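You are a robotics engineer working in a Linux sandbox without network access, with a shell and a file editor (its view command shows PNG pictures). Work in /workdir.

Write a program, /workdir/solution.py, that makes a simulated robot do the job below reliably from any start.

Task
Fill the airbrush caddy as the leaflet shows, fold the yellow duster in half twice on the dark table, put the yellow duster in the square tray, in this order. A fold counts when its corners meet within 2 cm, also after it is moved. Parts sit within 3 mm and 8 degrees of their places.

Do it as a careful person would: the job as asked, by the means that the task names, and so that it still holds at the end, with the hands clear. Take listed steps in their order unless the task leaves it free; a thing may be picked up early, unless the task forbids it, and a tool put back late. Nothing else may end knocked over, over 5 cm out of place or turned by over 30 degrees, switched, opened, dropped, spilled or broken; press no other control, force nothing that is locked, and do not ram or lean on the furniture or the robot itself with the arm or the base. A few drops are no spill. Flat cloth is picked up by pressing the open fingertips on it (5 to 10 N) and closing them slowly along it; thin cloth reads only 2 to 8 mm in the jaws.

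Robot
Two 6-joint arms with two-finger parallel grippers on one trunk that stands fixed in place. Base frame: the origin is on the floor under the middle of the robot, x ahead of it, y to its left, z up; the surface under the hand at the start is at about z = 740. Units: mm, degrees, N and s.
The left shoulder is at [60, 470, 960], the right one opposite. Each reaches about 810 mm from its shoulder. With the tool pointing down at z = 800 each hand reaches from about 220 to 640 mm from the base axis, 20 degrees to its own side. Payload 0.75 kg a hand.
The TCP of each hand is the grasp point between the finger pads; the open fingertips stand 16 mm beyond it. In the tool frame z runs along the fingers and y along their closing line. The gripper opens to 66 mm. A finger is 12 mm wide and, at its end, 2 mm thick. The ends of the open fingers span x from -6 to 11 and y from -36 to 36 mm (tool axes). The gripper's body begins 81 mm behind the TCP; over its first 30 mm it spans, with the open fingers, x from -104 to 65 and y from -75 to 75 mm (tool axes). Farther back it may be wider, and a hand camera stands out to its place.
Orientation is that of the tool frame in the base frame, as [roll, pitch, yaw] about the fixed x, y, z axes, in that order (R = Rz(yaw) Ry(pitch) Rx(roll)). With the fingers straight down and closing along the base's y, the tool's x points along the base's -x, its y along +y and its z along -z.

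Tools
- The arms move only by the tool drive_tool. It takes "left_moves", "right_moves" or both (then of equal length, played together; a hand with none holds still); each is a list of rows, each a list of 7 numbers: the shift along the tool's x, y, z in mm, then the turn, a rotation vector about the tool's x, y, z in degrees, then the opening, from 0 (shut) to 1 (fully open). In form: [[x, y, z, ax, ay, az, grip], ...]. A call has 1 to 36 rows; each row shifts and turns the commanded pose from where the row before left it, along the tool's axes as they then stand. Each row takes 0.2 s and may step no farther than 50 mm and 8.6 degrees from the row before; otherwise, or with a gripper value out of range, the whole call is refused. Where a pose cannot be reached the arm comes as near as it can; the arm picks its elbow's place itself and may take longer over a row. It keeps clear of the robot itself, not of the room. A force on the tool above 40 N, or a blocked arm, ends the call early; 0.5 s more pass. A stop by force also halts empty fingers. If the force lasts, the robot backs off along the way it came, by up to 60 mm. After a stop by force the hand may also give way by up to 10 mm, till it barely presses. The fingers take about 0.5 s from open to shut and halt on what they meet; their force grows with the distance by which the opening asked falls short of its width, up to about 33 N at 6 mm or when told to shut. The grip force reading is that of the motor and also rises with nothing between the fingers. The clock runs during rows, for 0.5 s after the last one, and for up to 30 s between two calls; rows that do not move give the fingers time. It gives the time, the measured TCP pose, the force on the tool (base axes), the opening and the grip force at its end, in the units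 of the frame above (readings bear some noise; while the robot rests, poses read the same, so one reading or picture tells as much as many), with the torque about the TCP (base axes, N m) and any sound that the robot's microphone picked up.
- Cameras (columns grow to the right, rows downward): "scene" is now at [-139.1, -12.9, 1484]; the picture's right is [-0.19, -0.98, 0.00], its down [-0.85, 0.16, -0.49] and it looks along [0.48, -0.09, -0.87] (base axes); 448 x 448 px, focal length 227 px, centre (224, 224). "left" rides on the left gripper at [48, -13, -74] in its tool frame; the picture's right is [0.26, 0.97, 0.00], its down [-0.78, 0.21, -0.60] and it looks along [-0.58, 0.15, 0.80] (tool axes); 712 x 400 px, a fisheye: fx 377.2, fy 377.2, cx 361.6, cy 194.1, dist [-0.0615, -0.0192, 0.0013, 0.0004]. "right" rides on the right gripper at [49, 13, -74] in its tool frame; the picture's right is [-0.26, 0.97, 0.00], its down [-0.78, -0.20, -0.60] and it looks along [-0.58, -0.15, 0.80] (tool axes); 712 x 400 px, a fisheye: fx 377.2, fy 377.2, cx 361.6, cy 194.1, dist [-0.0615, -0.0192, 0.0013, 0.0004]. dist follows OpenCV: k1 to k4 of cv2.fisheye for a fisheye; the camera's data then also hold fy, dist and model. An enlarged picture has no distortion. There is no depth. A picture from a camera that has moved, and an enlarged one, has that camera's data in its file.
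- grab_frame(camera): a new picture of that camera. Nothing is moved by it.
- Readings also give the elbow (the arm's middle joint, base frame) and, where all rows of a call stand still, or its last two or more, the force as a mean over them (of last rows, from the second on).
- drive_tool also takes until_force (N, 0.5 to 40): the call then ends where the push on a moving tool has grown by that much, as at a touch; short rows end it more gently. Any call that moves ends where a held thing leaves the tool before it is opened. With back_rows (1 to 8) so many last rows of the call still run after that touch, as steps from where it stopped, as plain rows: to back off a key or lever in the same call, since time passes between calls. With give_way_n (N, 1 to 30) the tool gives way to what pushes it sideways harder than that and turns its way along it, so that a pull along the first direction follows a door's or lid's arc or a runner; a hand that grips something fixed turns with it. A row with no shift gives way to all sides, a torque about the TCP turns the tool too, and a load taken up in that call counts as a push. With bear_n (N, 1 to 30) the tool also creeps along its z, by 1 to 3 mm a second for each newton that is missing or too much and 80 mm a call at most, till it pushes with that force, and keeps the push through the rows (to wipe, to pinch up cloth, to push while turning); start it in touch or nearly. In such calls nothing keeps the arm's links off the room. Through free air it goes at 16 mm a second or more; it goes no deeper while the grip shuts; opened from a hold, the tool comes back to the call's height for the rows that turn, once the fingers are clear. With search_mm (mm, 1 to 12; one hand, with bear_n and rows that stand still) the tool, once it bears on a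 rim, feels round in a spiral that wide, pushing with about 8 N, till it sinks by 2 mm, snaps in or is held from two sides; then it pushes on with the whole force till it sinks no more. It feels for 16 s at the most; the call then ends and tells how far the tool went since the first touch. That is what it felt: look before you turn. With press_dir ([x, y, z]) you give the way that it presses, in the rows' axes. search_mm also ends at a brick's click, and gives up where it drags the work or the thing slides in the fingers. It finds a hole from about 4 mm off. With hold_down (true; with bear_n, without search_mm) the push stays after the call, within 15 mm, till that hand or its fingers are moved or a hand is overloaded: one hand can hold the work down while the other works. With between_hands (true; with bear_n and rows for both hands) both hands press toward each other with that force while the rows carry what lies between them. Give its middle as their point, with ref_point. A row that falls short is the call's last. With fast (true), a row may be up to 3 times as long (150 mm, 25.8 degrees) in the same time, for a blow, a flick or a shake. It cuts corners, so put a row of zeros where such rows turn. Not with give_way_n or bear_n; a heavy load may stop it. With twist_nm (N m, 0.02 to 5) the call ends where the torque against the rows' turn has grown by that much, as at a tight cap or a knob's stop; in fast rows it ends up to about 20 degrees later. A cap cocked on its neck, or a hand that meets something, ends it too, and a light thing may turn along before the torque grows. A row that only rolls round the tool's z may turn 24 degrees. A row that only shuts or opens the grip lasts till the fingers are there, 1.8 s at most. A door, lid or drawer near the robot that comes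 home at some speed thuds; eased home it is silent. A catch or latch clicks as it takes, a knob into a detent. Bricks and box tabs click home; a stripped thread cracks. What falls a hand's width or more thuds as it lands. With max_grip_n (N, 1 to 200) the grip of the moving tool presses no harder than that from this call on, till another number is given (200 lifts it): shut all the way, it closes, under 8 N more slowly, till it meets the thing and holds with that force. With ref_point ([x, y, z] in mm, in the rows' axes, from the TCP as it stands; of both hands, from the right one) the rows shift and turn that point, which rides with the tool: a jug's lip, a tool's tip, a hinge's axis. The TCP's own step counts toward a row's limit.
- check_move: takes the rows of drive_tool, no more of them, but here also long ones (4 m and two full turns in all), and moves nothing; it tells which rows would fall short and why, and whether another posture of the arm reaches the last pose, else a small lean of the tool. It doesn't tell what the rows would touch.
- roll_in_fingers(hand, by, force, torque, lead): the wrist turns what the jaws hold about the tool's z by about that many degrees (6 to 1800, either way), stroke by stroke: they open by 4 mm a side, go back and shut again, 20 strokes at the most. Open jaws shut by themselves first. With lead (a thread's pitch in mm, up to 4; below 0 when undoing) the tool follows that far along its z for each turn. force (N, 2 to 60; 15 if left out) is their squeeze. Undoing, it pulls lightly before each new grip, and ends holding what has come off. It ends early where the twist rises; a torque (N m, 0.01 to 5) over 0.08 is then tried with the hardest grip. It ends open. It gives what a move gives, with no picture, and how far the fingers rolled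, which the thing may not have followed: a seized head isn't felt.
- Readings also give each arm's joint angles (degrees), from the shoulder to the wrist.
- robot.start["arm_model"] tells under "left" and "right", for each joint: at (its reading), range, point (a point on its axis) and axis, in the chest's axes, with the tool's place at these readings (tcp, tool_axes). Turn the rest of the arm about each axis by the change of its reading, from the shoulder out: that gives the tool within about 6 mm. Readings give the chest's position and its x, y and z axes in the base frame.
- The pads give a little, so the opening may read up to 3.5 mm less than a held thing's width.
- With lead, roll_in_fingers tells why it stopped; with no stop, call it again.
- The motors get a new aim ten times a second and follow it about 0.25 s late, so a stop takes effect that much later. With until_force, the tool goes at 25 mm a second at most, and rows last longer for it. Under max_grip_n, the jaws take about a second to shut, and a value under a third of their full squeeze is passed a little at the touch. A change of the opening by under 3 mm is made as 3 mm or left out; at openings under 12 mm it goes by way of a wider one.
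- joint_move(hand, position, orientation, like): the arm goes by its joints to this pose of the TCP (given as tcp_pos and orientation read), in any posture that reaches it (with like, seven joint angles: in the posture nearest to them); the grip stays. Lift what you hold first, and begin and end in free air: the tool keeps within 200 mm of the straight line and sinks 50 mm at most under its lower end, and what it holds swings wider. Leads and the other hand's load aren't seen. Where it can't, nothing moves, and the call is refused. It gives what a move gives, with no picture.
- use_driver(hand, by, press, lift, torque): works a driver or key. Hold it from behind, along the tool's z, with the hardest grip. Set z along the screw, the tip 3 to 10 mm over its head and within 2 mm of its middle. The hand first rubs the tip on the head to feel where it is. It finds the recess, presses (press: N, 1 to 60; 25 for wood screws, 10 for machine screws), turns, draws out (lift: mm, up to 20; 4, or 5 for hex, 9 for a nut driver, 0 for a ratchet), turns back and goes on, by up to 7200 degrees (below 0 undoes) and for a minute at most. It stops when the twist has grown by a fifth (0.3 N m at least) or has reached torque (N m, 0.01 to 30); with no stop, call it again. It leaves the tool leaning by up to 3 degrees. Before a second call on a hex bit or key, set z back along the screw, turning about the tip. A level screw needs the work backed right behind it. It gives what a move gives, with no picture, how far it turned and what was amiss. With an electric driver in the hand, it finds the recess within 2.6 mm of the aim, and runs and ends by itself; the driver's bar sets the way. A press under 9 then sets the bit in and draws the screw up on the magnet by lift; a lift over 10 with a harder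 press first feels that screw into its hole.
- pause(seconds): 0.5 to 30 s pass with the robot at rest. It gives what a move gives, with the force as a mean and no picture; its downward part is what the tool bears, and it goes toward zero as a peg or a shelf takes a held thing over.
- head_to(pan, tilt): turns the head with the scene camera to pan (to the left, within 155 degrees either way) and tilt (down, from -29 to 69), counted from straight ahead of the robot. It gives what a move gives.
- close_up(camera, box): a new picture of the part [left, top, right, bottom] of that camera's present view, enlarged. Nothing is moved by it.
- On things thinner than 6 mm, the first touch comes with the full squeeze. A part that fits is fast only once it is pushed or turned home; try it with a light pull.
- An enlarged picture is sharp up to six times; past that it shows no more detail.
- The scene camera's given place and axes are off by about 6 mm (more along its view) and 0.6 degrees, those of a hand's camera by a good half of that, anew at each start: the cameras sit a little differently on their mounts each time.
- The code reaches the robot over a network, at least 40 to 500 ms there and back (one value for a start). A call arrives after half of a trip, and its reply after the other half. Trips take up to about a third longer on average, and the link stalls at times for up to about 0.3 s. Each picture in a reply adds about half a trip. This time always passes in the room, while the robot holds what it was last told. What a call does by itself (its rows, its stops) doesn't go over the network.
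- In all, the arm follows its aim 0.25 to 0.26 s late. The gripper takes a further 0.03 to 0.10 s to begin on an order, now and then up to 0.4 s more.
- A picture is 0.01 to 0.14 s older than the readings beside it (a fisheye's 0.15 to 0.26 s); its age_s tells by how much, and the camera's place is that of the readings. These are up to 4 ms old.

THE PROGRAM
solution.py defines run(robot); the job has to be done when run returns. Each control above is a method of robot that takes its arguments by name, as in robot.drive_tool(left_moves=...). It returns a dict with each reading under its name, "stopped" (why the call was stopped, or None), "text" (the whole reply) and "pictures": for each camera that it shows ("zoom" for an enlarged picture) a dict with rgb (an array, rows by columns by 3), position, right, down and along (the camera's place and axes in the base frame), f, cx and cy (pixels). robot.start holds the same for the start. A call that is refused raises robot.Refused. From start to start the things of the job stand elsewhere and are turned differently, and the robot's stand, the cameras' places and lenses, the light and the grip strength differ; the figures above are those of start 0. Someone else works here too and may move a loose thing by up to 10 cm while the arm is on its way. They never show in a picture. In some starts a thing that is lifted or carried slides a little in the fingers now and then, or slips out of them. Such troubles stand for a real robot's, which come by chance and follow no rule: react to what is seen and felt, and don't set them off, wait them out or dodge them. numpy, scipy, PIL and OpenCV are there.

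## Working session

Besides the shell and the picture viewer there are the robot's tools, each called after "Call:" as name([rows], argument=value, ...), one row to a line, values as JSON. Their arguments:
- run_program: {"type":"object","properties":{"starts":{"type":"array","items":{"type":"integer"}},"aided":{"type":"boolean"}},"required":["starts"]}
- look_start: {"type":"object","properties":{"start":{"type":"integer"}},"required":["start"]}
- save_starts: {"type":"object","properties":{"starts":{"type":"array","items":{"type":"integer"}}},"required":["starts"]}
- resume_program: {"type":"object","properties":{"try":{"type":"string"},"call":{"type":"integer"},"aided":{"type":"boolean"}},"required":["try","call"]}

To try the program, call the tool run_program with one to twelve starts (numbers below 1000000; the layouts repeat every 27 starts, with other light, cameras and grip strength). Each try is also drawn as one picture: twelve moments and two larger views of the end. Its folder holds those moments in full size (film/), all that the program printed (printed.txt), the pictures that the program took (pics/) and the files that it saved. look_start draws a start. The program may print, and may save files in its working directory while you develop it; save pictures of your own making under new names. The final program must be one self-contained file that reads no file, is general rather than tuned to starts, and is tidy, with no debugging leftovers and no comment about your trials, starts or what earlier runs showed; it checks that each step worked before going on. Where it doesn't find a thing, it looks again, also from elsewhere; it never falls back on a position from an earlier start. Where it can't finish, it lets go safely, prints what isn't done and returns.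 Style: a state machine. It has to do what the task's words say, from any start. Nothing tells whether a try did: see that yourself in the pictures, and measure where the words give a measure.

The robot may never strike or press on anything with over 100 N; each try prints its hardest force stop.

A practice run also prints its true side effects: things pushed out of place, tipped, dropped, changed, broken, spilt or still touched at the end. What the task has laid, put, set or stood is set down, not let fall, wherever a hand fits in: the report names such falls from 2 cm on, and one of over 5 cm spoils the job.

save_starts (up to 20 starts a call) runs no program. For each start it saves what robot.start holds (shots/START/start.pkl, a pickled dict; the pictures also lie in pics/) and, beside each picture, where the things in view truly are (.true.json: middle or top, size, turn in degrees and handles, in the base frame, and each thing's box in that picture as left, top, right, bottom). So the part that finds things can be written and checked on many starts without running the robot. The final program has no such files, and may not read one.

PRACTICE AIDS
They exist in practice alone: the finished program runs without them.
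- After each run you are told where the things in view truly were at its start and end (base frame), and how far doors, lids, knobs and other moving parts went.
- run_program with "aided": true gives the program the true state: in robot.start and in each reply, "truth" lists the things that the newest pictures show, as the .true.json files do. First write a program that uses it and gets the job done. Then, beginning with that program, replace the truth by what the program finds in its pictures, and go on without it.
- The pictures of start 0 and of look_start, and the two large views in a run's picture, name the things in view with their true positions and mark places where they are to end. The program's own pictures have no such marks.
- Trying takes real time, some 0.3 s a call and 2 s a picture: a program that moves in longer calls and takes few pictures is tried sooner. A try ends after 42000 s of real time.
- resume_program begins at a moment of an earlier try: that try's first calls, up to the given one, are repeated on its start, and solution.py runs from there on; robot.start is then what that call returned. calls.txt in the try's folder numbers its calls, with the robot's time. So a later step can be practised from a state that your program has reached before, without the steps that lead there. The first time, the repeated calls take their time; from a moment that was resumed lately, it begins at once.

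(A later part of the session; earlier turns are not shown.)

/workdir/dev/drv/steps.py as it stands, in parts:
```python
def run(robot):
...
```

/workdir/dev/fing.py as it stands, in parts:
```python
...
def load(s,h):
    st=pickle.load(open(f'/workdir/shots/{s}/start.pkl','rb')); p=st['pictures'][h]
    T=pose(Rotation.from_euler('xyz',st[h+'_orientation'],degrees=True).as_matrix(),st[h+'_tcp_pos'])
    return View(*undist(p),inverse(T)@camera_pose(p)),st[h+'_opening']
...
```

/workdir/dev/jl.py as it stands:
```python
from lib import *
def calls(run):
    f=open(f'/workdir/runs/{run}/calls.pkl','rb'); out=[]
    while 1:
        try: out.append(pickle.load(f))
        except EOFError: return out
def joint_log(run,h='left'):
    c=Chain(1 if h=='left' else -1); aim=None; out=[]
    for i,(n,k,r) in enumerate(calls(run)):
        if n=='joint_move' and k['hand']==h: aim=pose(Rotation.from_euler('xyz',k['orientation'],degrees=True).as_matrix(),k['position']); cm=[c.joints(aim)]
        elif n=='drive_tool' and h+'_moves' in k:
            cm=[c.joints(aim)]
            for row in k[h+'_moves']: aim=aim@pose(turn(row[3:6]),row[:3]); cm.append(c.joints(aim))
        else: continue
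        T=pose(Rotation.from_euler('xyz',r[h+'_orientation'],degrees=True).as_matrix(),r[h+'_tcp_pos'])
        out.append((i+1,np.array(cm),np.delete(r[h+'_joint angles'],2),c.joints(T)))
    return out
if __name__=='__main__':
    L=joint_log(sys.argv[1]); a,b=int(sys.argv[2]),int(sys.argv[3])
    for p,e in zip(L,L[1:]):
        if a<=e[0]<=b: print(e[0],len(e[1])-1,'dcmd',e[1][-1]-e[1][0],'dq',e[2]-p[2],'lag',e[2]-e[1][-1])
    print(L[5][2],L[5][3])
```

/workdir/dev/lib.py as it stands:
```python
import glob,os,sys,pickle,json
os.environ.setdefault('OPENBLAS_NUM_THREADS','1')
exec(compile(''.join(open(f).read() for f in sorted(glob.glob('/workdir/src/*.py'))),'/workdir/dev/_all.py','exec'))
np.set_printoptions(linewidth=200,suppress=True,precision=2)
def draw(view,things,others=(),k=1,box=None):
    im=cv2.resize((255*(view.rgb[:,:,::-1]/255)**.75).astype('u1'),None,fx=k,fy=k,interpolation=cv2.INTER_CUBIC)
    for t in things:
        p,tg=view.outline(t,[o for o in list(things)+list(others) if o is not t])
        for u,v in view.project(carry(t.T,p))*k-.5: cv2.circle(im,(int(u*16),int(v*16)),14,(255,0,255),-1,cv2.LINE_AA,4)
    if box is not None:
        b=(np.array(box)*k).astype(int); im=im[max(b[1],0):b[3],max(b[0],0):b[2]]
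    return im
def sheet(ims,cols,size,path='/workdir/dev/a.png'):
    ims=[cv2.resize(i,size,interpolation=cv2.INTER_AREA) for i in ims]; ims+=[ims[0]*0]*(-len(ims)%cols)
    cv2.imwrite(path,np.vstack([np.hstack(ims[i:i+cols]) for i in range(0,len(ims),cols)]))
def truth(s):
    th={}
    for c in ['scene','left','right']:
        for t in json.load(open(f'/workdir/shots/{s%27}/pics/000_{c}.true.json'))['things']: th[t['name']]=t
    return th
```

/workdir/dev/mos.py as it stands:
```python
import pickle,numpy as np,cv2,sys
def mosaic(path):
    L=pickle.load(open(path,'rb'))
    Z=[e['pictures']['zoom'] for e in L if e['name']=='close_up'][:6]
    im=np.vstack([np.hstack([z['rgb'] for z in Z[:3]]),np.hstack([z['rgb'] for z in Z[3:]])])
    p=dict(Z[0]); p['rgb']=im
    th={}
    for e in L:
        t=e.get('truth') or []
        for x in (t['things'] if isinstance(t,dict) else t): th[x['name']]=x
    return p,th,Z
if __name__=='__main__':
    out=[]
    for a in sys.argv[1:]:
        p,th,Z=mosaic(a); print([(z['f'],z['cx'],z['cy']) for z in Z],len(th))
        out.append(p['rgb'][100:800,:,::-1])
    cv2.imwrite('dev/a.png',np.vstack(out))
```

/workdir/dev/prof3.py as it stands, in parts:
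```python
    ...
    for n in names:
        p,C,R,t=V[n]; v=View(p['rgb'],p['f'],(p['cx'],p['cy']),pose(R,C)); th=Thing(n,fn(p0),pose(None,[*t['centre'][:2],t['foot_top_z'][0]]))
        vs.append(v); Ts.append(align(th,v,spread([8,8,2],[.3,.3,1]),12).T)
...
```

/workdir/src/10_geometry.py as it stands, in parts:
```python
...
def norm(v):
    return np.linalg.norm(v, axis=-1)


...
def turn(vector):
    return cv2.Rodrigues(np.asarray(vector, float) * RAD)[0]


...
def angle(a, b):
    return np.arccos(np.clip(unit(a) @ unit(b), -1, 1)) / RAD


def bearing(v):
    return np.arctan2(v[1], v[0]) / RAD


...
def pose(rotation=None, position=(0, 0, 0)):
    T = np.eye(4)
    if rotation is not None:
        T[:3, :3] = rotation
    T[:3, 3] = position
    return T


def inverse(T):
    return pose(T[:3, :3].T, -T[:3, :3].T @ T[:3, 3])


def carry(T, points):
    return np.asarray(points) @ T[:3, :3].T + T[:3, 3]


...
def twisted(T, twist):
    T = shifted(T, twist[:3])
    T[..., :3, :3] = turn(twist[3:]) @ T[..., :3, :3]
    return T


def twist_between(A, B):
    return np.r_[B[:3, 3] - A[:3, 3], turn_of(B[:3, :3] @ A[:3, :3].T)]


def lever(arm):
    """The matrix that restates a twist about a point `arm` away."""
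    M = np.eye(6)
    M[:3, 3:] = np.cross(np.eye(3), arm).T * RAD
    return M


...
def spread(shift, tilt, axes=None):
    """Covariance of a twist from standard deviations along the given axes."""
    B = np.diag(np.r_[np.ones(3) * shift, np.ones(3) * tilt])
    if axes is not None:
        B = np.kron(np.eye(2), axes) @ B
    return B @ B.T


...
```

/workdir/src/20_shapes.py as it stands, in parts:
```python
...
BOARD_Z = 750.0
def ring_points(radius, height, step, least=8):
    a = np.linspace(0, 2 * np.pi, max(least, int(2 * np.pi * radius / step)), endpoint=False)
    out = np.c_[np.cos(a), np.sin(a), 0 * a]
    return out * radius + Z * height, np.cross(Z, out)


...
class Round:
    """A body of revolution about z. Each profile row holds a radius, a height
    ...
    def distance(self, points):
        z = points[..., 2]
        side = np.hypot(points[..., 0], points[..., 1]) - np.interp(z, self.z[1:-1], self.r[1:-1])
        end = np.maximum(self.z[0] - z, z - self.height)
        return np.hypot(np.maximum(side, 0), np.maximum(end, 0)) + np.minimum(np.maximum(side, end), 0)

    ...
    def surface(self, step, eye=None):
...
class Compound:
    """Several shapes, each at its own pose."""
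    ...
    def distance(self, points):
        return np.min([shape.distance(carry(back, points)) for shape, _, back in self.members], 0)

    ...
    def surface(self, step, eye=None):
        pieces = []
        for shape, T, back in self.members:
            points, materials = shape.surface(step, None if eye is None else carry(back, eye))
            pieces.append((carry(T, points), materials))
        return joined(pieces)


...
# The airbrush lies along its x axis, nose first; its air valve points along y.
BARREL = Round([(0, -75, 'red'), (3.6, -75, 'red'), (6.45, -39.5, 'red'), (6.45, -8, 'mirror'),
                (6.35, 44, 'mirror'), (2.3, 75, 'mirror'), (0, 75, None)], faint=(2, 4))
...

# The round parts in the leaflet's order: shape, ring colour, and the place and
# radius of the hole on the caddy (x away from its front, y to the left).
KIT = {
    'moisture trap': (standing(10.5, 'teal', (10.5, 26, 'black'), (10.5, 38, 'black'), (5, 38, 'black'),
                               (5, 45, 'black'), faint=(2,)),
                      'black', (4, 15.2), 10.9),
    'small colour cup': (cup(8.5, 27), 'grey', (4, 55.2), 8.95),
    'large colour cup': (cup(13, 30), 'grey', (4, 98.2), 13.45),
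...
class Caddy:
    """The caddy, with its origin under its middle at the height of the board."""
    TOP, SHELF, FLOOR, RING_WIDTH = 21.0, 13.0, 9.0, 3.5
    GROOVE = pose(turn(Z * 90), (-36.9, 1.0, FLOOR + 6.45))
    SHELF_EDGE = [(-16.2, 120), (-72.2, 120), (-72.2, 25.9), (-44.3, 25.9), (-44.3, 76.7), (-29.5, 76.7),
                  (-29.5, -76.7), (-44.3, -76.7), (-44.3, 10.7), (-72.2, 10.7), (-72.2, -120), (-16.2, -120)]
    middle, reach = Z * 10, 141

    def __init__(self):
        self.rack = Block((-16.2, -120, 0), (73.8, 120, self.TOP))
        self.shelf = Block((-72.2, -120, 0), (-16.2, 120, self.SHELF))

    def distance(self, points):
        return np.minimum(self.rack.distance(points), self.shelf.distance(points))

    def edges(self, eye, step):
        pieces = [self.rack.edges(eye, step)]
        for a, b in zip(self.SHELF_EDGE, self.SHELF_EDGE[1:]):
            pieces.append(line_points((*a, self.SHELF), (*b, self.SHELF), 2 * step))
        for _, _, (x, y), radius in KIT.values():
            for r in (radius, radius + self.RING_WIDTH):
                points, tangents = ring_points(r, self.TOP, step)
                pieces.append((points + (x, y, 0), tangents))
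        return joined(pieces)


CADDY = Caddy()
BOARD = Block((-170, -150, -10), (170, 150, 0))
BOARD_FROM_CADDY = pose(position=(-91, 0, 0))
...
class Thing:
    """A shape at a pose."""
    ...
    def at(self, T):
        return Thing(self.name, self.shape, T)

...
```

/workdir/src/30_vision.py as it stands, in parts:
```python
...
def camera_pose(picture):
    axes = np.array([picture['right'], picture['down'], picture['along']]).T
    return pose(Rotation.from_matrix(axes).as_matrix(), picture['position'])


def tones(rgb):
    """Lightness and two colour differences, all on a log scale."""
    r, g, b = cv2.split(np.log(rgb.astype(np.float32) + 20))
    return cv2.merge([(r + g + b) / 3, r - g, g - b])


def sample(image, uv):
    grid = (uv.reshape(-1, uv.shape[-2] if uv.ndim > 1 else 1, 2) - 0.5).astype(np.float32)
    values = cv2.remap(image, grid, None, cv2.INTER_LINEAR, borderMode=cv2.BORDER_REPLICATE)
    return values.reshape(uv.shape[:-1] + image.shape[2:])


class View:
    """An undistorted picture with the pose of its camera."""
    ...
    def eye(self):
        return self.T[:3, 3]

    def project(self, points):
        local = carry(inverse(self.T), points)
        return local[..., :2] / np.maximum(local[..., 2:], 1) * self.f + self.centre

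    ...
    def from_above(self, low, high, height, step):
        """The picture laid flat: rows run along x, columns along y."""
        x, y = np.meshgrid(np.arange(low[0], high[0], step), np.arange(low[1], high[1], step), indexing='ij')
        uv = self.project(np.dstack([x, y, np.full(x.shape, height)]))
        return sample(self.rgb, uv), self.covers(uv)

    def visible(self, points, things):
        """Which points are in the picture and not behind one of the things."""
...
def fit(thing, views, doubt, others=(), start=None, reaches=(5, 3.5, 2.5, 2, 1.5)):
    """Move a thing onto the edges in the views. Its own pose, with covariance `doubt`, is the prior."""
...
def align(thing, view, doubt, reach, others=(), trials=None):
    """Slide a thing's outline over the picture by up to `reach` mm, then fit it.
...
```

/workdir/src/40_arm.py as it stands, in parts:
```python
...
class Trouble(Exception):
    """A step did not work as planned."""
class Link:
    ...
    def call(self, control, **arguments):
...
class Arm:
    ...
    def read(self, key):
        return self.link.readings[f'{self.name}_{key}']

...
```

View /workdir/dev/a.png

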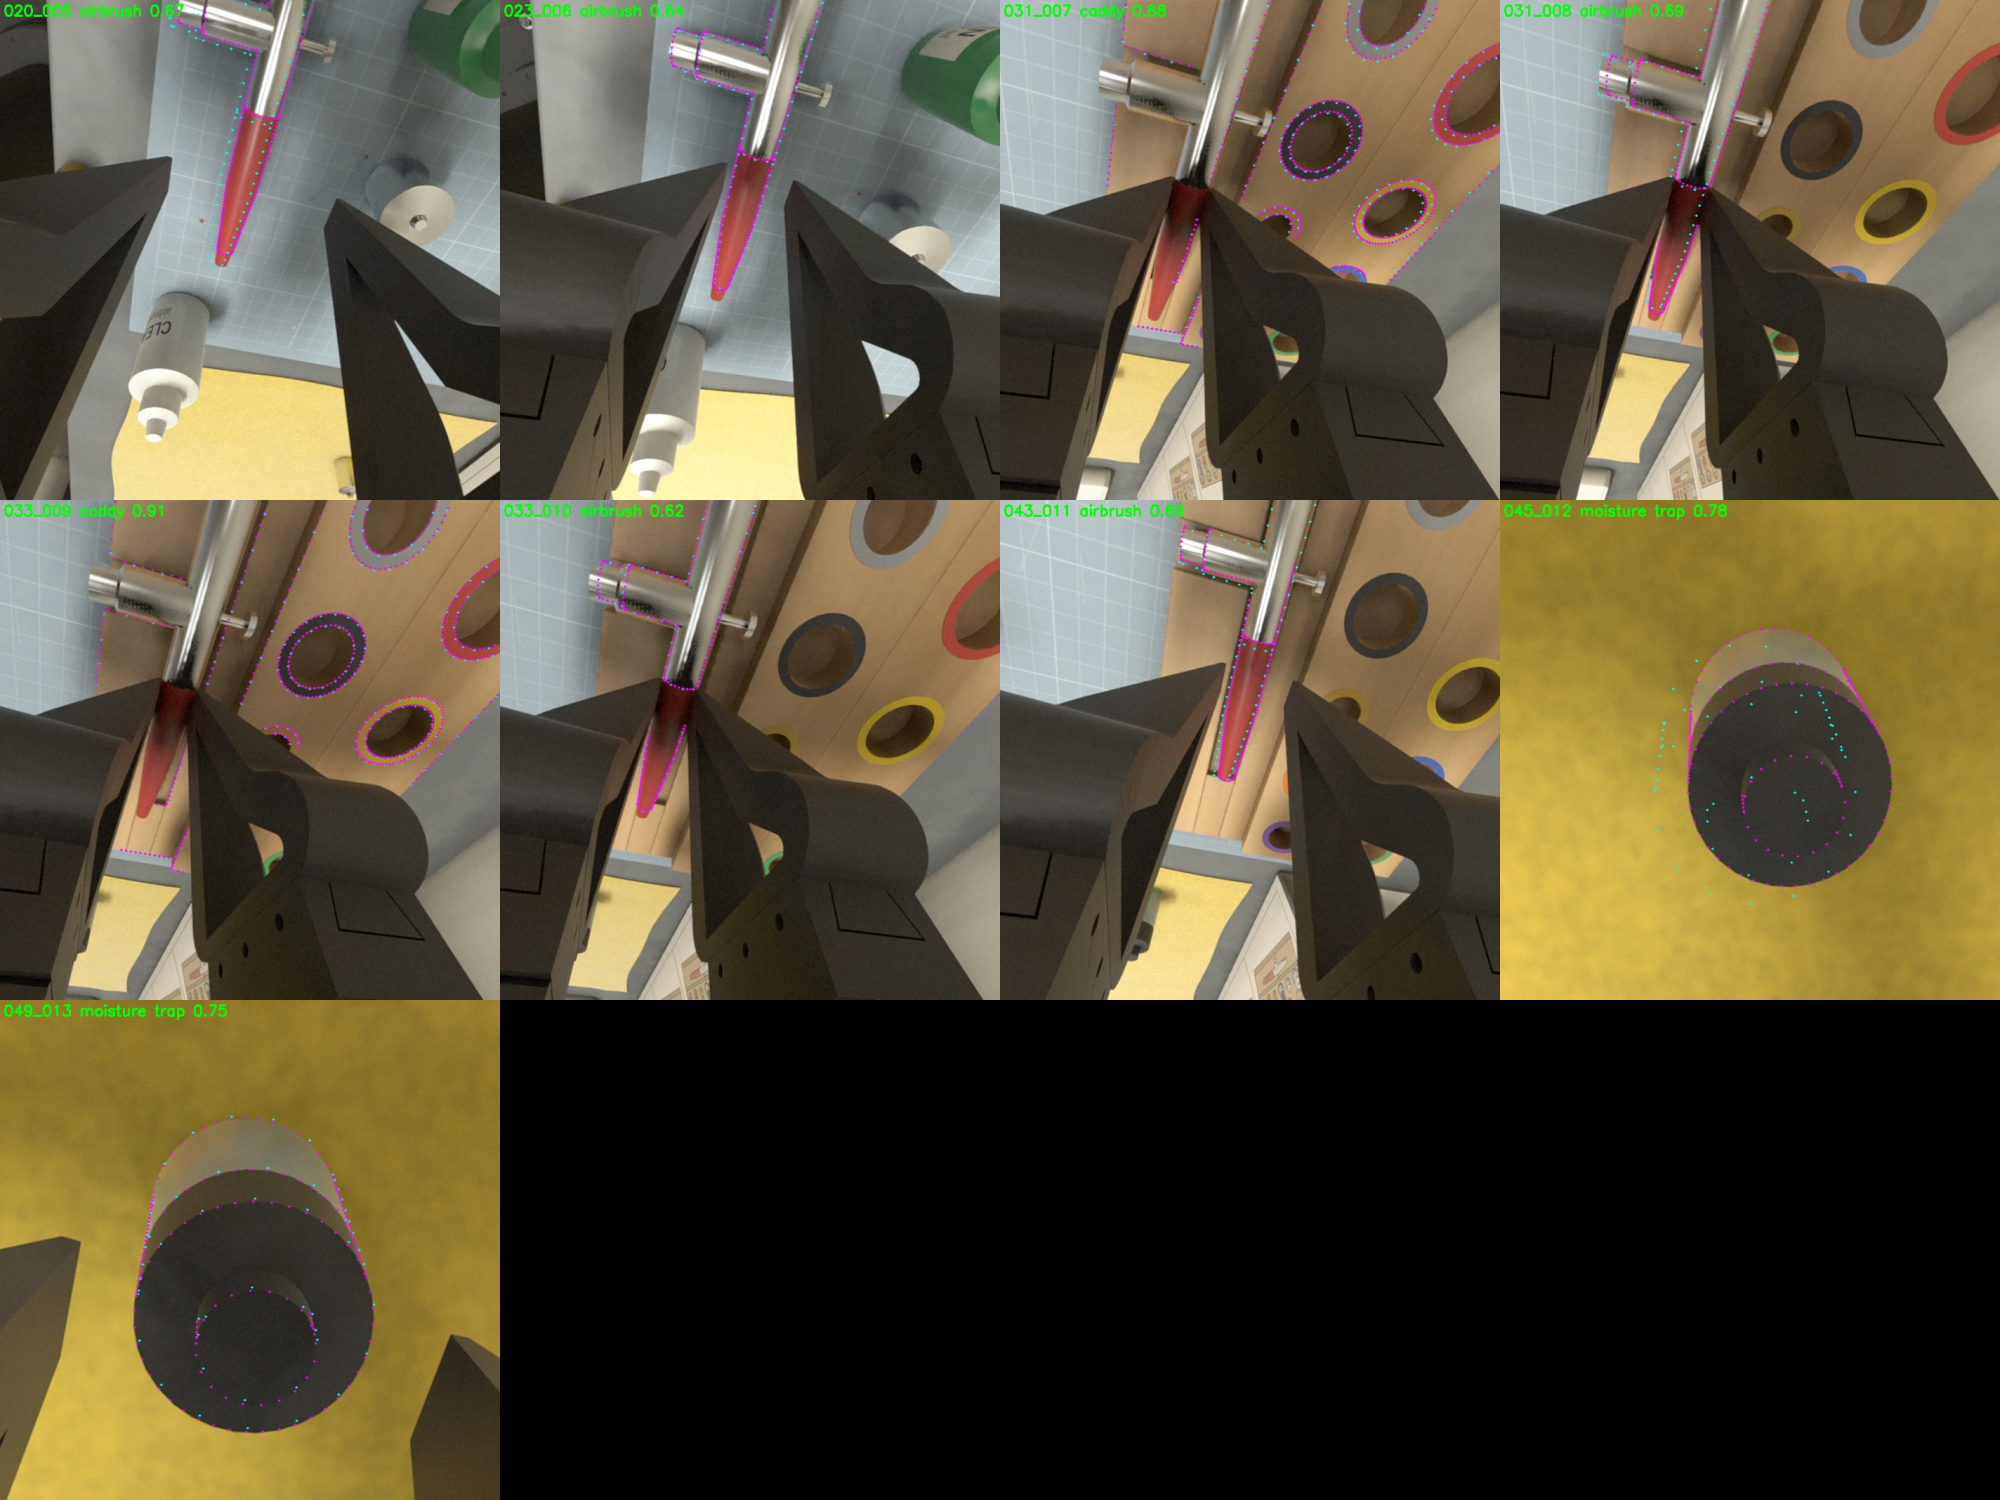

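```bash
cd /workdir; python - <<'E'
import cv2,numpy as np,pickle,sys
sys.path.insert(0,'dev')
a=cv2.imread('runs/008_start12/ov/043_011.jpg')[0:450,230:600]
b=cv2.imread('runs/008_start12/ov/023_006.jpg')[0:450,200:570]
from mos import mosaic
p,th,Z=mosaic('runs/005_start22/log.pkl'); c=p['rgb'][510:640,490:715,::-1]
out=np.hstack([cv2.resize(x,None,fx=2,fy=2,interpolation=cv2.INTER_CUBIC) for x in(a,b)])
c=cv2.resize(c,(1480,855),interpolation=cv2.INTER_CUBIC)[200:650]
cv2.imwrite('dev/a.png',np.vstack([out,c]))
E
```

```text
(no output)
```

View /workdir/dev/a.png

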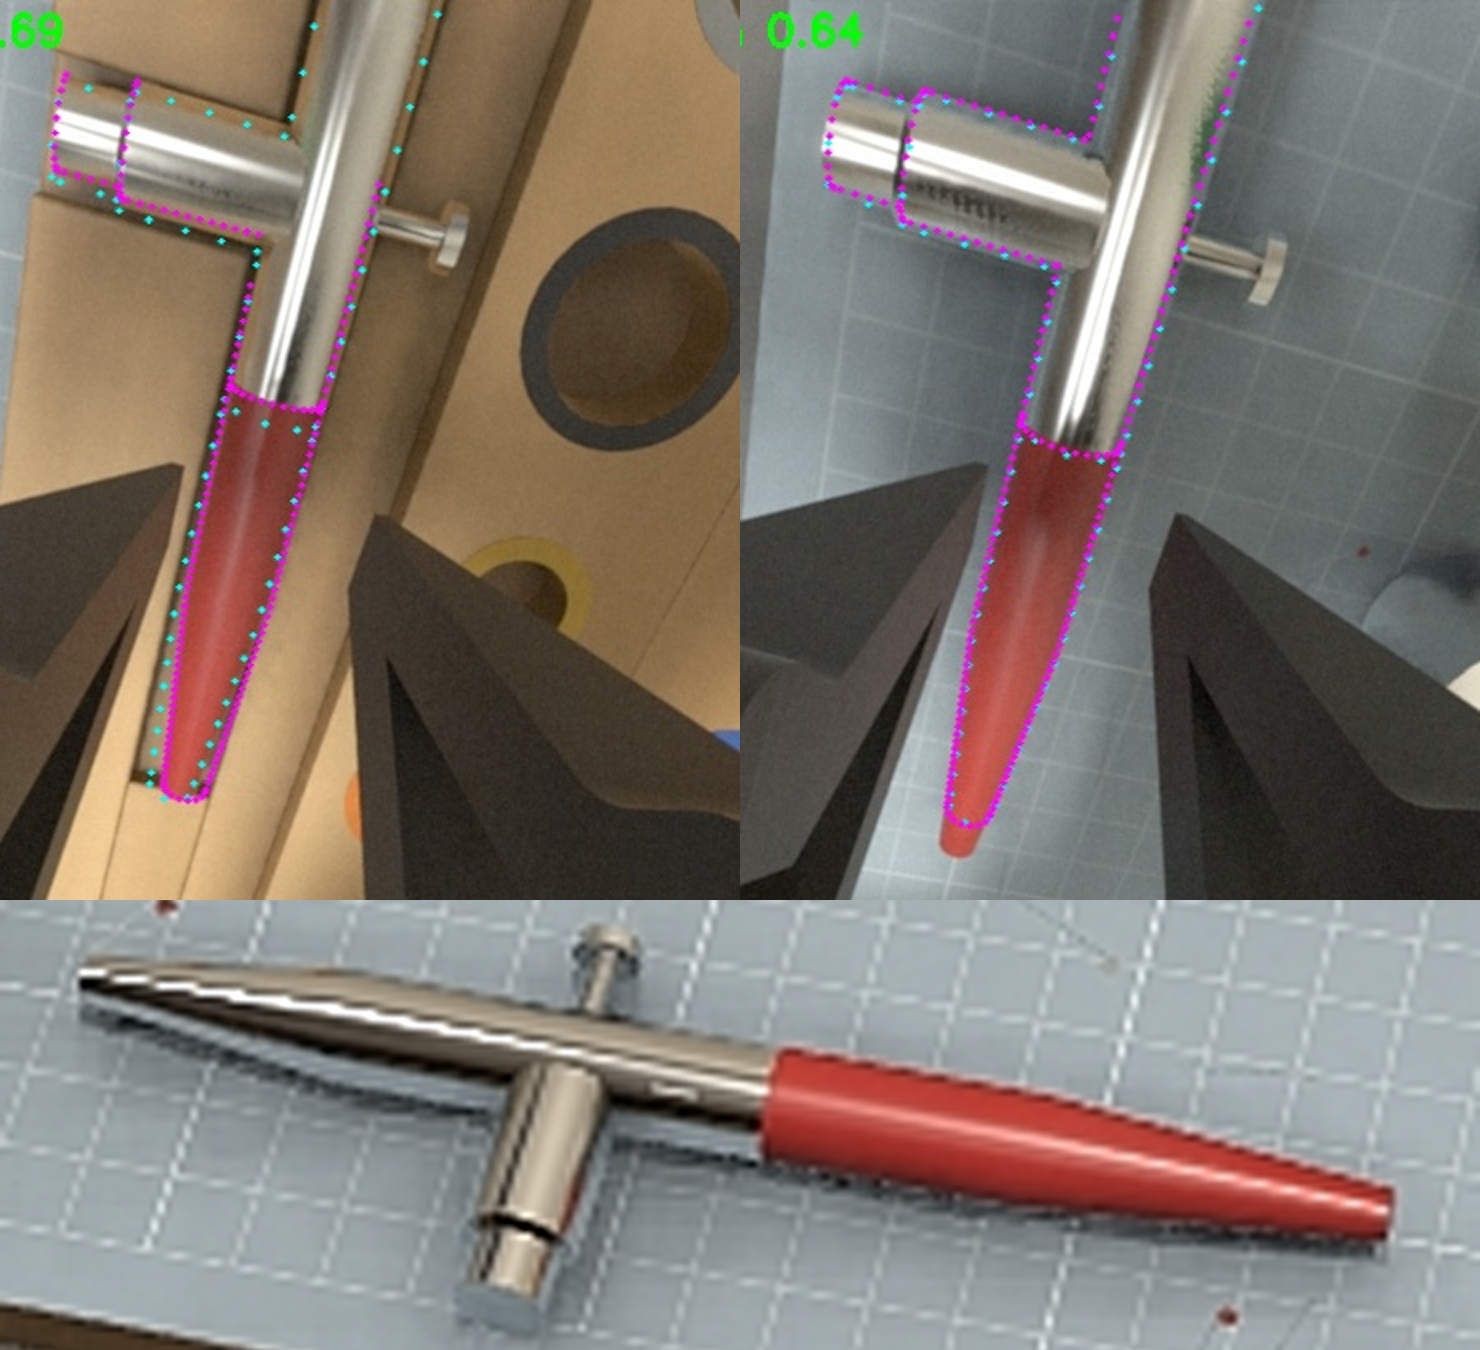

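```bash
cd /workdir; cat > src/35_scene.py <<'E'


# --------------------------------------------------------------- the scene

class Head:
    """The scene camera, with the correction that makes the table level in its pictures."""
    DOUBT = spread(7, 0.7)

    def __init__(self, link):
        self.link, self.correction = link, np.eye(4)
        self.f = link.robot.start['pictures']['scene']['f']
        self.eye = np.array(link.robot.start['pictures']['scene']['position'])

    def survey(self, target, columns=3, rows=2, f=1200):
        """Turn to a point and join enlarged pictures into one view."""
        for _ in range(2):
            way = target - self.eye
            self.link.call('head_to', pan=float(bearing(way)), tilt=float(np.clip(90 - angle(way, -Z), 0, 68)))
            tile = int(round(448 * self.f / f))
            left, top = 224 - columns * tile // 2, 224 - rows * tile // 2
            boxes = [[left + i * tile, top + j * tile, left + (i + 1) * tile, top + (j + 1) * tile]
                     for j in range(rows) for i in range(columns)]
            tiles = [self.link.call('close_up', camera='scene', box=box)['pictures']['zoom'] for box in boxes]
            return self.stitch(tiles, columns)

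    def stitch(self, tiles, columns):
        first = tiles[0]
        rgb = np.vstack([np.hstack([tile['rgb'] for tile in tiles[i:i + columns]]) for i in range(0, len(tiles), columns)])
        return View(rgb, first['f'], (first['cx'], first['cy']), camera_pose(first) @ self.correction)

    def level(self, view, caddy):
        """Fit the caddy and its board, and correct the camera so that they lie flat. Gives the caddy's pose."""
        both = Compound([(CADDY, np.eye(4)), (BOARD, BOARD_FROM_CADDY)], (-91, 0, 0), 230)
        for shape, reaches in ((CADDY, (7, 5, 3.5, 2.5)), (both, (5, 3.5, 2.5, 2, 1.5)), (both, (2, 1.5))):
            H = lever(caddy[:3, 3] - view.eye)
            doubt = H @ self.DOUBT @ H.T + spread([60, 60, 0.1], [0.01, 0.01, 10])
            found = fit(Thing('caddy', shape, caddy), [view], doubt, reaches=reaches)
            if found.found < 0.5:
                raise Trouble('the caddy is not seen')
            error = self.DOUBT @ H.T @ np.linalg.solve(doubt, twist_between(caddy, found.T))
            level = twisted(view.T, -error)
            seen = level @ inverse(view.T) @ found.T
            caddy = pose(turn(Z * bearing(seen[:3, 0])), (*seen[:2, 3], BOARD_Z))
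            self.correction, view.T = self.correction @ inverse(view.T) @ level, level
        return caddy


def find_caddy(view):
    """The rough pose of the caddy, by the pattern of its holes and rings seen from above."""
    low, step, half = np.array([200, -600]), 2.0, 66
    flat = tones(view.from_above(low, (900, 800), BOARD_Z + Caddy.TOP, step)[0]) * View.EDGE_WEIGHTS
    cells = np.dstack(np.meshgrid(*[np.arange(-half, half + 1) * step] * 2, [0], indexing='ij'))
    best = (-1, None)
    for heading in range(-45, 46, 3):
        local = cells @ turn(Z * heading)
        on_top = CADDY.rack.distance(local + Z) < 0
        pattern = np.zeros(local.shape, np.float32)
        for _, ring, place, radius in KIT.values():
            out = norm(local[..., :2] - place) - radius
            pattern[out < Caddy.RING_WIDTH] = (TONES[ring] - TONES['wood']) * View.EDGE_WEIGHTS
            pattern[out < 0] = (-0.6, 0, 0)
        pattern[on_top] -= pattern[on_top].mean(0)
        mask = on_top.astype(np.float32)
        mean, square = (cv2.filter2D(image, -1, mask / mask.sum()) for image in (flat, flat * flat))
        match = sum(cv2.filter2D(flat[..., k], -1, pattern[..., k] * mask) for k in range(3))
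        match /= np.sqrt(((square - mean * mean).sum(-1) + 0.01) * mask.sum() * (pattern[on_top] ** 2).sum())
        cell = np.unravel_index(match.argmax(), match.shape)
        if match[cell] > best[0]:
            best = (match[cell], pose(turn(Z * heading), (*(low + np.array(cell) * step), BOARD_Z)))
    note('caddy match', best[0])  # dev
    if best[0] < 0.4:
        raise Trouble('the caddy is not seen')
    return best[1]
E
cat > dev/data.py <<'E'
from lib import *
import lib
from jl import calls
def note(*a): print(*a)
lib.note=note
def tiles_of(run):
    p=f'/workdir/runs/{run}'
    if os.path.exists(p+'/calls.pkl'): L=[dict(r,name=n) for n,k,r in calls(run)[:14]]
    else: L=pickle.load(open(p+'/log.pkl','rb'))
    Zs=[e['pictures']['zoom'] for e in L if e['name']=='close_up'][:6]
    th={}
    for e in L[:12]:
        t=e.get('truth') or []
        for x in (t['things'] if isinstance(t,dict) else t): th[x['name']]=x
    s=int(run.split('start')[1]); return Zs,{**truth(s),**th}
def cached(run):
    f=f'/workdir/dev/cache/{run}.pkl'
    if not os.path.exists(f): os.makedirs('/workdir/dev/cache',exist_ok=True); pickle.dump(tiles_of(run),open(f,'wb'))
    return pickle.load(open(f,'rb'))
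def scene(run):
    Zs,th=cached(run); h=Head.__new__(Head); h.correction=np.eye(4); v=h.stitch(Zs,3); return h,v,th
RUNS=['005_start6','005_start8','005_start17','005_start22','006_start18','007_start25','008_start12','008_start16']
E
cat > dev/t3.py <<'E'
from data import *
out={}
for r in RUNS:
    h,v,th=scene(r); b=np.array(th['airbrush project board']['centre'])
    T=pose(None,(b[0]+91,b[1],750)); T=align(Thing('c',CADDY,T),v,spread([10,10,.1],.01),25).T
    T=h.level(v,pose(None,(*T[:2,3],750))); print(r,T[:2,3]-b[:2]-(91,0),round(bearing(T[:3,0]),2),twist_between(np.eye(4),h.correction))
    t=tones(cv2.GaussianBlur(v.rgb,(0,0),.7))
    g=lambda P:np.median(sample(t,v.project(carry(T,P))),0)
    grid=lambda x0,x1,y0,y1,z:np.stack(np.meshgrid(np.linspace(x0,x1,15),np.linspace(y0,y1,15),[z]),-1).reshape(-1,3)
    ref=g(grid(-250,-90,-140,140,0)); print('  board',ref)
    for n,P in dict(wood=grid(22,30,-110,110,21),table=grid(-250,-100,-175,-162,-10),duster=grid(-200,-60,-400,-250,-9),bench=grid(-200,100,220,300,-10),side=grid(-261,-261,-140,140,-5)).items(): out.setdefault(n,[]).append(g(P)-ref)
    for n,(s,ring,pl,rad) in KIT.items(): out.setdefault(ring,[]).append(g(ring_points(rad+1.7,21,1)[0]+(*pl,0))-ref)
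    out.setdefault('hole',[]).append(g(ring_points(9,21,1)[0]+(49.8,94.2,0))-ref)
for n,a in out.items(): print(n,np.mean(a,0),np.std(a,0))
E
cd dev; python t3.py
```

```text
005_start6 [-0.86 -2.36] -0.39 [ 0.02 -0.06  0.34 -0.78 -0.15  0.13]
  board [ 5.29 -0.03  0.01]
005_start8 [-9.07  5.56] 0.16 [-0.07  1.4   1.84 -0.04  0.28 -0.24]
  board [ 5.26 -0.07 -0.01]
005_start17 [  0.38 -10.62] -0.59 [ 0.03 -3.49 -4.6   0.27  0.01 -0.01]
  board [ 5.3  -0.06 -0.03]
005_start22 [  1.58 -11.51] -0.43 [ 0.05 -2.03 -2.56 -0.05 -0.22  0.18]
  board [ 5.28 -0.05 -0.01]
006_start18 [5.86 4.46] 0.05 [ 0.03 -3.11 -4.43  0.89  0.12 -0.11]
  board [ 5.18 -0.03  0.  ]
007_start25 [-14.5    6.14] 0.6 [ 0.04  2.24  3.09 -0.48 -0.28  0.24]
  board [ 5.32 -0.05 -0.  ]
008_start12 [-7.92  4.49] 0.74 [-0.02  0.69  0.92 -0.07  0.03 -0.02]
  board [5.23 0.01 0.02]
008_start16 [ 1.3  -8.34] -0.34 [-0.02 -3.87 -4.76 -0.24  0.1  -0.09]
  board [ 5.29 -0.05 -0.02]
wood [-0.22  0.31  0.44] [0.01 0.   0.  ]
table [-0.42  0.07  0.06] [0.02 0.   0.  ]
duster [-0.14  0.23  0.89] [0.01 0.01 0.02]
bench [-0.24  0.28  0.41] [0.03 0.   0.  ]
side [-0.97  0.25  0.27] [0.03 0.   0.01]
black [-0.95  0.22  0.22] [0.03 0.02 0.03]
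grey [-0.09  0.12  0.1 ] [0.02 0.01 0.01]
purple [-0.34  0.4  -0.39] [0.01 0.   0.02]
orange [-0.28  0.53  0.67] [0.01 0.01 0.01]
brass [-0.19  0.28  0.67] [0.02 0.   0.01]
white [0.25 0.09 0.1 ] [0.02 0.02 0.01]
green [-0.5  -0.31  0.53] [0.01 0.04 0.  ]
blue [-0.43 -0.08 -0.35] [0.01 0.04 0.02]
yellow [-0.14  0.22  0.89] [0.02 0.01 0.02]
red [-0.55  0.85  0.28] [0.02 0.03 0.02]
hole [-0.89  0.35  0.43] [0.02 0.   0.  ]
```

```bash
cd /workdir/dev; cat > t4.py <<'E'
from data import *
ims=[]
for r in ['005_start22','008_start12','008_start16','006_start18']:
    h,v,th=scene(r); b=np.array(th['airbrush project board']['centre'])
    T=pose(None,(b[0]+91,b[1],750)); T=align(Thing('c',CADDY,T),v,spread([10,10,.1],.01),25).T
    T=h.level(v,pose(None,(*T[:2,3],750))); W=T@inverse(pose(None,(b[0]+91,b[1],750)))
    t=th['airbrush']; R=turn(Z*(t['yaw']+180)); c=np.array(t['centre']); A=W@pose(R,c-R[:,1]*12.5); A[2,3]=t['foot_top_z'][0]+6.5
    print(r,t['yaw'],t['centre'],t['tilt'],carry(inverse(A),v.eye))
    k=9; x,y=np.meshgrid(np.arange(-85,85,1/k),np.arange(-22,38,1/k)); im=cv2.resize(v.rgb,None,fx=4,fy=4,interpolation=cv2.INTER_CUBIC)
    im=sample(im,4*v.project(carry(A,np.dstack([x,y,0*x]))))[:,:,::-1].copy()
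    for X_ in range(-80,81,10): cv2.line(im,(int((X_+85)*k),0),(int((X_+85)*k),60*k),(0,255,0) if X_ else (255,0,0),1); cv2.putText(im,str(X_),(int((X_+85)*k)+2,14),0,.5,(0,0,0),1)
    for Y_ in range(-20,38,10): cv2.line(im,(0,int((Y_+22)*k)),(170*k,int((Y_+22)*k)),(0,255,0) if Y_ else (255,0,0),1)
    ims.append(im)
cv2.imwrite('a.png',np.vstack(ims[:3]))
E
python t4.py
```

```text
005_start22 -90.0 [317.0, 180.0, 756.0] 0 [-157.23  458.97  742.86]
008_start12 -90.0 [317.0, 280.0, 756.0] 0 [-259.01  454.19  738.55]
008_start16 -90.0 [367.0, 180.0, 756.0] 0 [-159.38  508.71  746.03]
006_start18 -90.0 [317.0, 330.0, 756.0] 0 [-317.4   464.98  745.1 ]
```

View /workdir/dev/a.png

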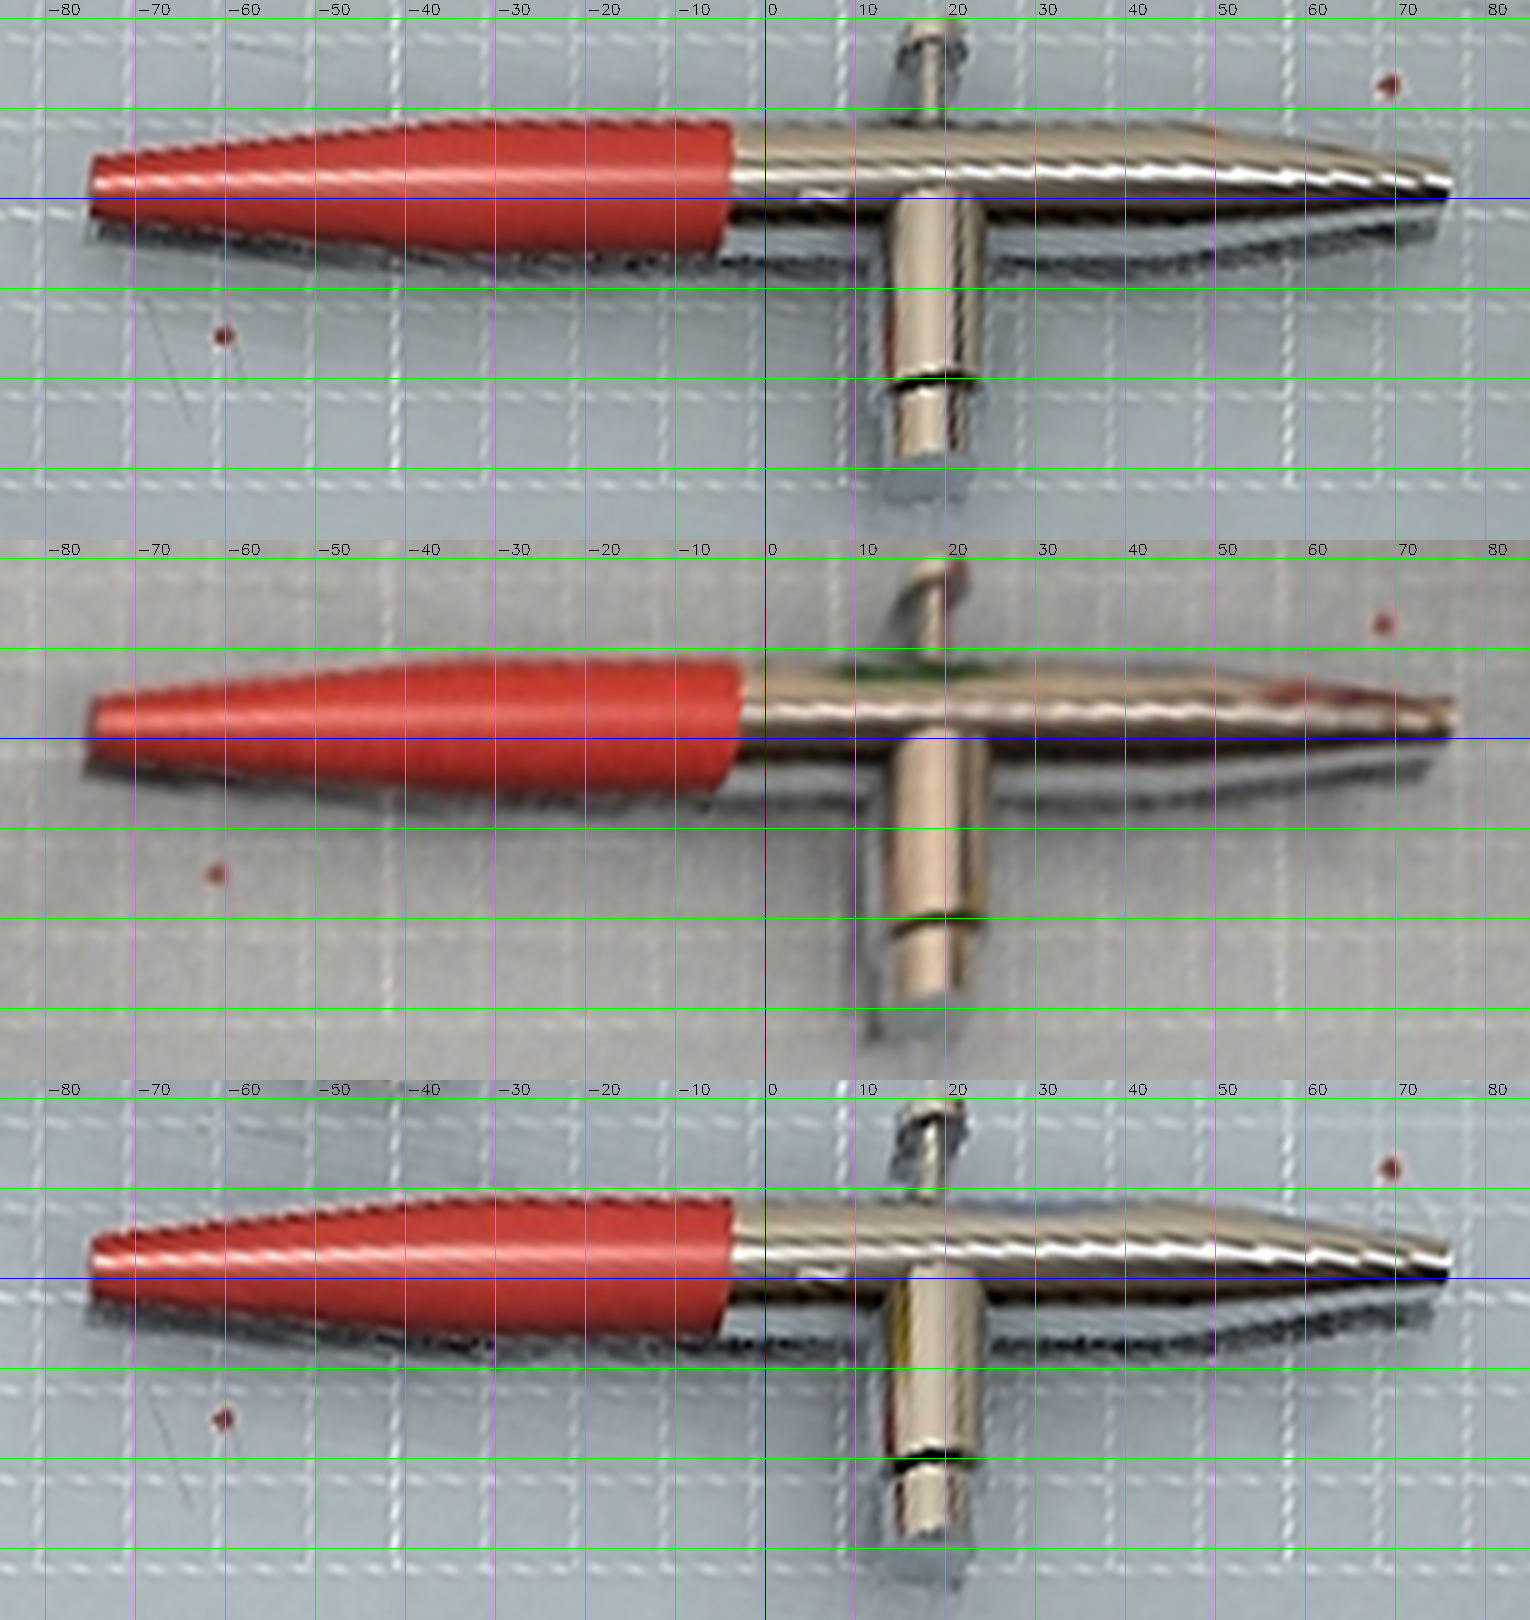

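```bash
cd /workdir; python - <<'E'
import re
p='src/20_shapes.py'; s=open(p).read()
a=s.index("BARREL = Round("); b=s.index("# The round parts in the leaflet")
s=s[:a]+'''BARREL = Round([(0, -75, 'red'), (3, -75, 'red'), (6.3, -35, 'red'), (6.3, -5, 'mirror'),
                (6, 45, 'mirror'), (2, 75, 'mirror'), (0, 75, None)], faint=(2, 4))
VALVE = Round([(0, 3, 'mirror'), (5.5, 3, 'mirror'), (5.5, 24, 'mirror'), (4.4, 24, 'mirror'),
               (4.4, 32, 'mirror'), (0, 32, None)], faint=(1, 3))
TRIGGER = Round([(0, -16, 'mirror'), (4, -16, 'mirror'), (4, -14, 'mirror'), (1.3, -14, 'mirror'),
                 (1.3, -5, 'mirror'), (0, -5, None)], faint=(3, 4))
BARREL_AXIS, VALVE_AXIS = pose(turn(Y * 90)), pose(turn(-X * 90), X * 18)
AIRBRUSH = Compound([(BARREL, BARREL_AXIS), (VALVE, VALVE_AXIS), (TRIGGER, VALVE_AXIS)], (0, 0, 0), 76)
AIRBRUSH.radius = BARREL.radius

'''+s[b:]
s=s.replace("(-36.9, 1.0, FLOOR + 6.45)","(-36.9, 0.2, FLOOR + BARREL.radius)")
open(p,'w').write(s)
E
cd dev; cat > t5.py <<'E'
from data import *
S={}
for r in RUNS:
    h,v,th=scene(r); b=np.array(th['airbrush project board']['centre'])
    T=pose(None,(b[0]+91,b[1],750)); T=align(Thing('c',CADDY,T),v,spread([10,10,.1],.01),25).T
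    T=h.level(v,pose(None,(*T[:2,3],750))); W=T@inverse(pose(None,(b[0]+91,b[1],750)))
    t=tones(cv2.GaussianBlur(cv2.morphologyEx(v.rgb,cv2.MORPH_OPEN,np.ones((3,3),'u1')).astype('f4'),(0,0),.7))
    grid=lambda x0,x1,y0,y1,z:np.stack(np.meshgrid(np.linspace(x0,x1,15),np.linspace(y0,y1,15),[z]),-1).reshape(-1,3)
    g=lambda P:sample(t,v.project(carry(T,P)))
    t=t-np.median(g(grid(-250,-90,-140,140,0)),0)
    for n,P in dict(board=grid(-250,-90,-140,140,0),wood=grid(22,30,-110,110,21),table=grid(-250,-100,-175,-162,-10),duster=grid(-200,-60,-400,-250,-9),bench=grid(-200,100,220,300,-10)).items(): S.setdefault(n,[]).append(g(P))
    for n,(sh,*_) in KIT.items():
        x=th[n]
        if x['tilt']>4: continue
        p=Thing(n,sh,W@pose(None,np.array(x['centre'])-Z*sh.height/2)); f=fit(p,[v],spread([1,1,.5],1)); 
        P,M=sh.surface(1.5,carry(inverse(f.T),v.eye)); P=carry(f.T,P); ok=v.visible(P,[p.at(f.T)]); c=sample(t,v.project(P))
        for m in set(M): S.setdefault(m,[]).append(c[ok&(M==m)])
        print(round(f.found,2),end=' ')
    print()
im=np.full((900,1800,3),255,'u1'); rng=np.random.default_rng(0)
for n,a in S.items():
    a=np.concatenate(a); 
    if 'label' in n or n=='mirror':
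        if n not in('white label','red label','mirror'): continue
    print(n,len(a),np.percentile(a,[10,50,90],axis=0).T.round(2).tolist())
    a=a[rng.permutation(len(a))[:500]]; col=(np.exp(np.median(a,0)@np.array([[1,1,1],[2/3,-1/3,-1/3],[1/3,1/3,-2/3]])+5.2)-20).clip(0,230)[::-1]
    for l,u,w in a:
        cv2.circle(im,(int(350+u*330),int(650-w*330)),2,tuple(map(float,col)),-1); cv2.circle(im,(int(1500+l*330),int(650-w*330)),2,tuple(map(float,col)),-1)
    l,u,w=np.median(a,0); cv2.putText(im,n,(int(350+u*330),int(650-w*330)),0,.6,(0,0,0),1); cv2.putText(im,n,(int(1500+l*330),int(650-w*330)),0,.6,(0,0,0),1)
cv2.imwrite('a.png',im); pickle.dump(S,open('colours.pkl','wb'))
E
python t5.py
```

```text
0.87 0.84 0.85 0.89 0.6 0.97 0.94 0.91 0.74 
0.78 0.73 0.95 0.54 0.95 0.82 0.92 0.59 0.78 
0.76 0.79 0.83 0.62 0.95 0.93 0.79 0.51 0.89 
0.92 0.92 0.97 0.84 0.93 0.91 0.9 0.91 
0.8 0.84 0.91 0.87 1.0 0.66 0.94 0.96 0.9 0.88 0.92 
0.88 0.8 0.85 1.0 1.0 0.82 0.95 0.92 0.95 0.86 
0.85 0.81 0.82 0.93 0.77 0.81 0.91 0.89 0.93 0.76 0.77 
0.92 0.93 0.87 0.94 0.91 0.77 0.97 0.94 0.96 0.89 0.86 
board 1800 [[-0.31, 0.0, 0.04], [-0.01, 0.0, 0.06], [-0.01, 0.0, 0.08]]
wood 1800 [[-0.23, -0.19, -0.12], [0.3, 0.32, 0.32], [0.42, 0.45, 0.47]]
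table 1800 [[-0.44, -0.38, -0.32], [0.07, 0.07, 0.08], [0.06, 0.06, 0.07]]
duster 1800 [[-0.15, -0.11, -0.08], [0.23, 0.24, 0.25], [0.87, 0.9, 0.94]]
bench 1800 [[-0.32, -0.21, -0.12], [0.27, 0.28, 0.31], [0.39, 0.41, 0.43]]
steel 2302 [[-0.34, -0.14, 0.01], [0.08, 0.12, 0.15], [0.09, 0.13, 0.19]]
mirror 3045 [[-0.61, -0.28, -0.16], [-0.03, -0.01, 0.25], [-0.02, -0.0, 0.94]]
purple 1997 [[-0.8, -0.63, -0.27], [0.28, 0.4, 0.45], [-0.56, -0.48, -0.2]]
orange 2017 [[-0.86, -0.67, -0.39], [0.51, 0.64, 0.69], [0.36, 0.7, 1.19]]
brass 1487 [[-1.17, -0.73, -0.51], [0.16, 0.22, 0.34], [0.42, 0.73, 0.95]]
bore 77 [[-1.85, -1.51, -0.97], [0.37, 0.48, 0.64], [0.26, 0.64, 0.91]]
white 4596 [[-0.25, -0.01, 0.31], [0.06, 0.09, 0.14], [0.07, 0.1, 0.21]]
white label 1779 [[-0.59, -0.23, -0.09], [0.08, 0.11, 0.18], [0.08, 0.11, 0.28]]
green 3175 [[-0.96, -0.77, -0.37], [-0.58, -0.46, -0.22], [0.32, 0.51, 0.67]]
blue 3612 [[-0.9, -0.67, -0.3], [-0.33, -0.22, -0.01], [-0.48, -0.4, -0.18]]
yellow 3663 [[-0.69, -0.47, -0.08], [0.19, 0.25, 0.32], [0.63, 1.07, 1.51]]
teal 1393 [[-0.41, -0.3, -0.21], [-0.08, -0.03, 0.11], [0.01, 0.06, 0.33]]
black 1627 [[-1.24, -0.99, -0.77], [0.03, 0.1, 0.22], [0.02, 0.06, 0.43]]
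red 3183 [[-0.98, -0.76, -0.35], [0.6, 0.9, 1.06], [0.07, 0.15, 0.44]]
red label 1483 [[-1.02, -0.82, -0.25], [0.21, 0.77, 0.91], [0.05, 0.1, 0.57]]
```

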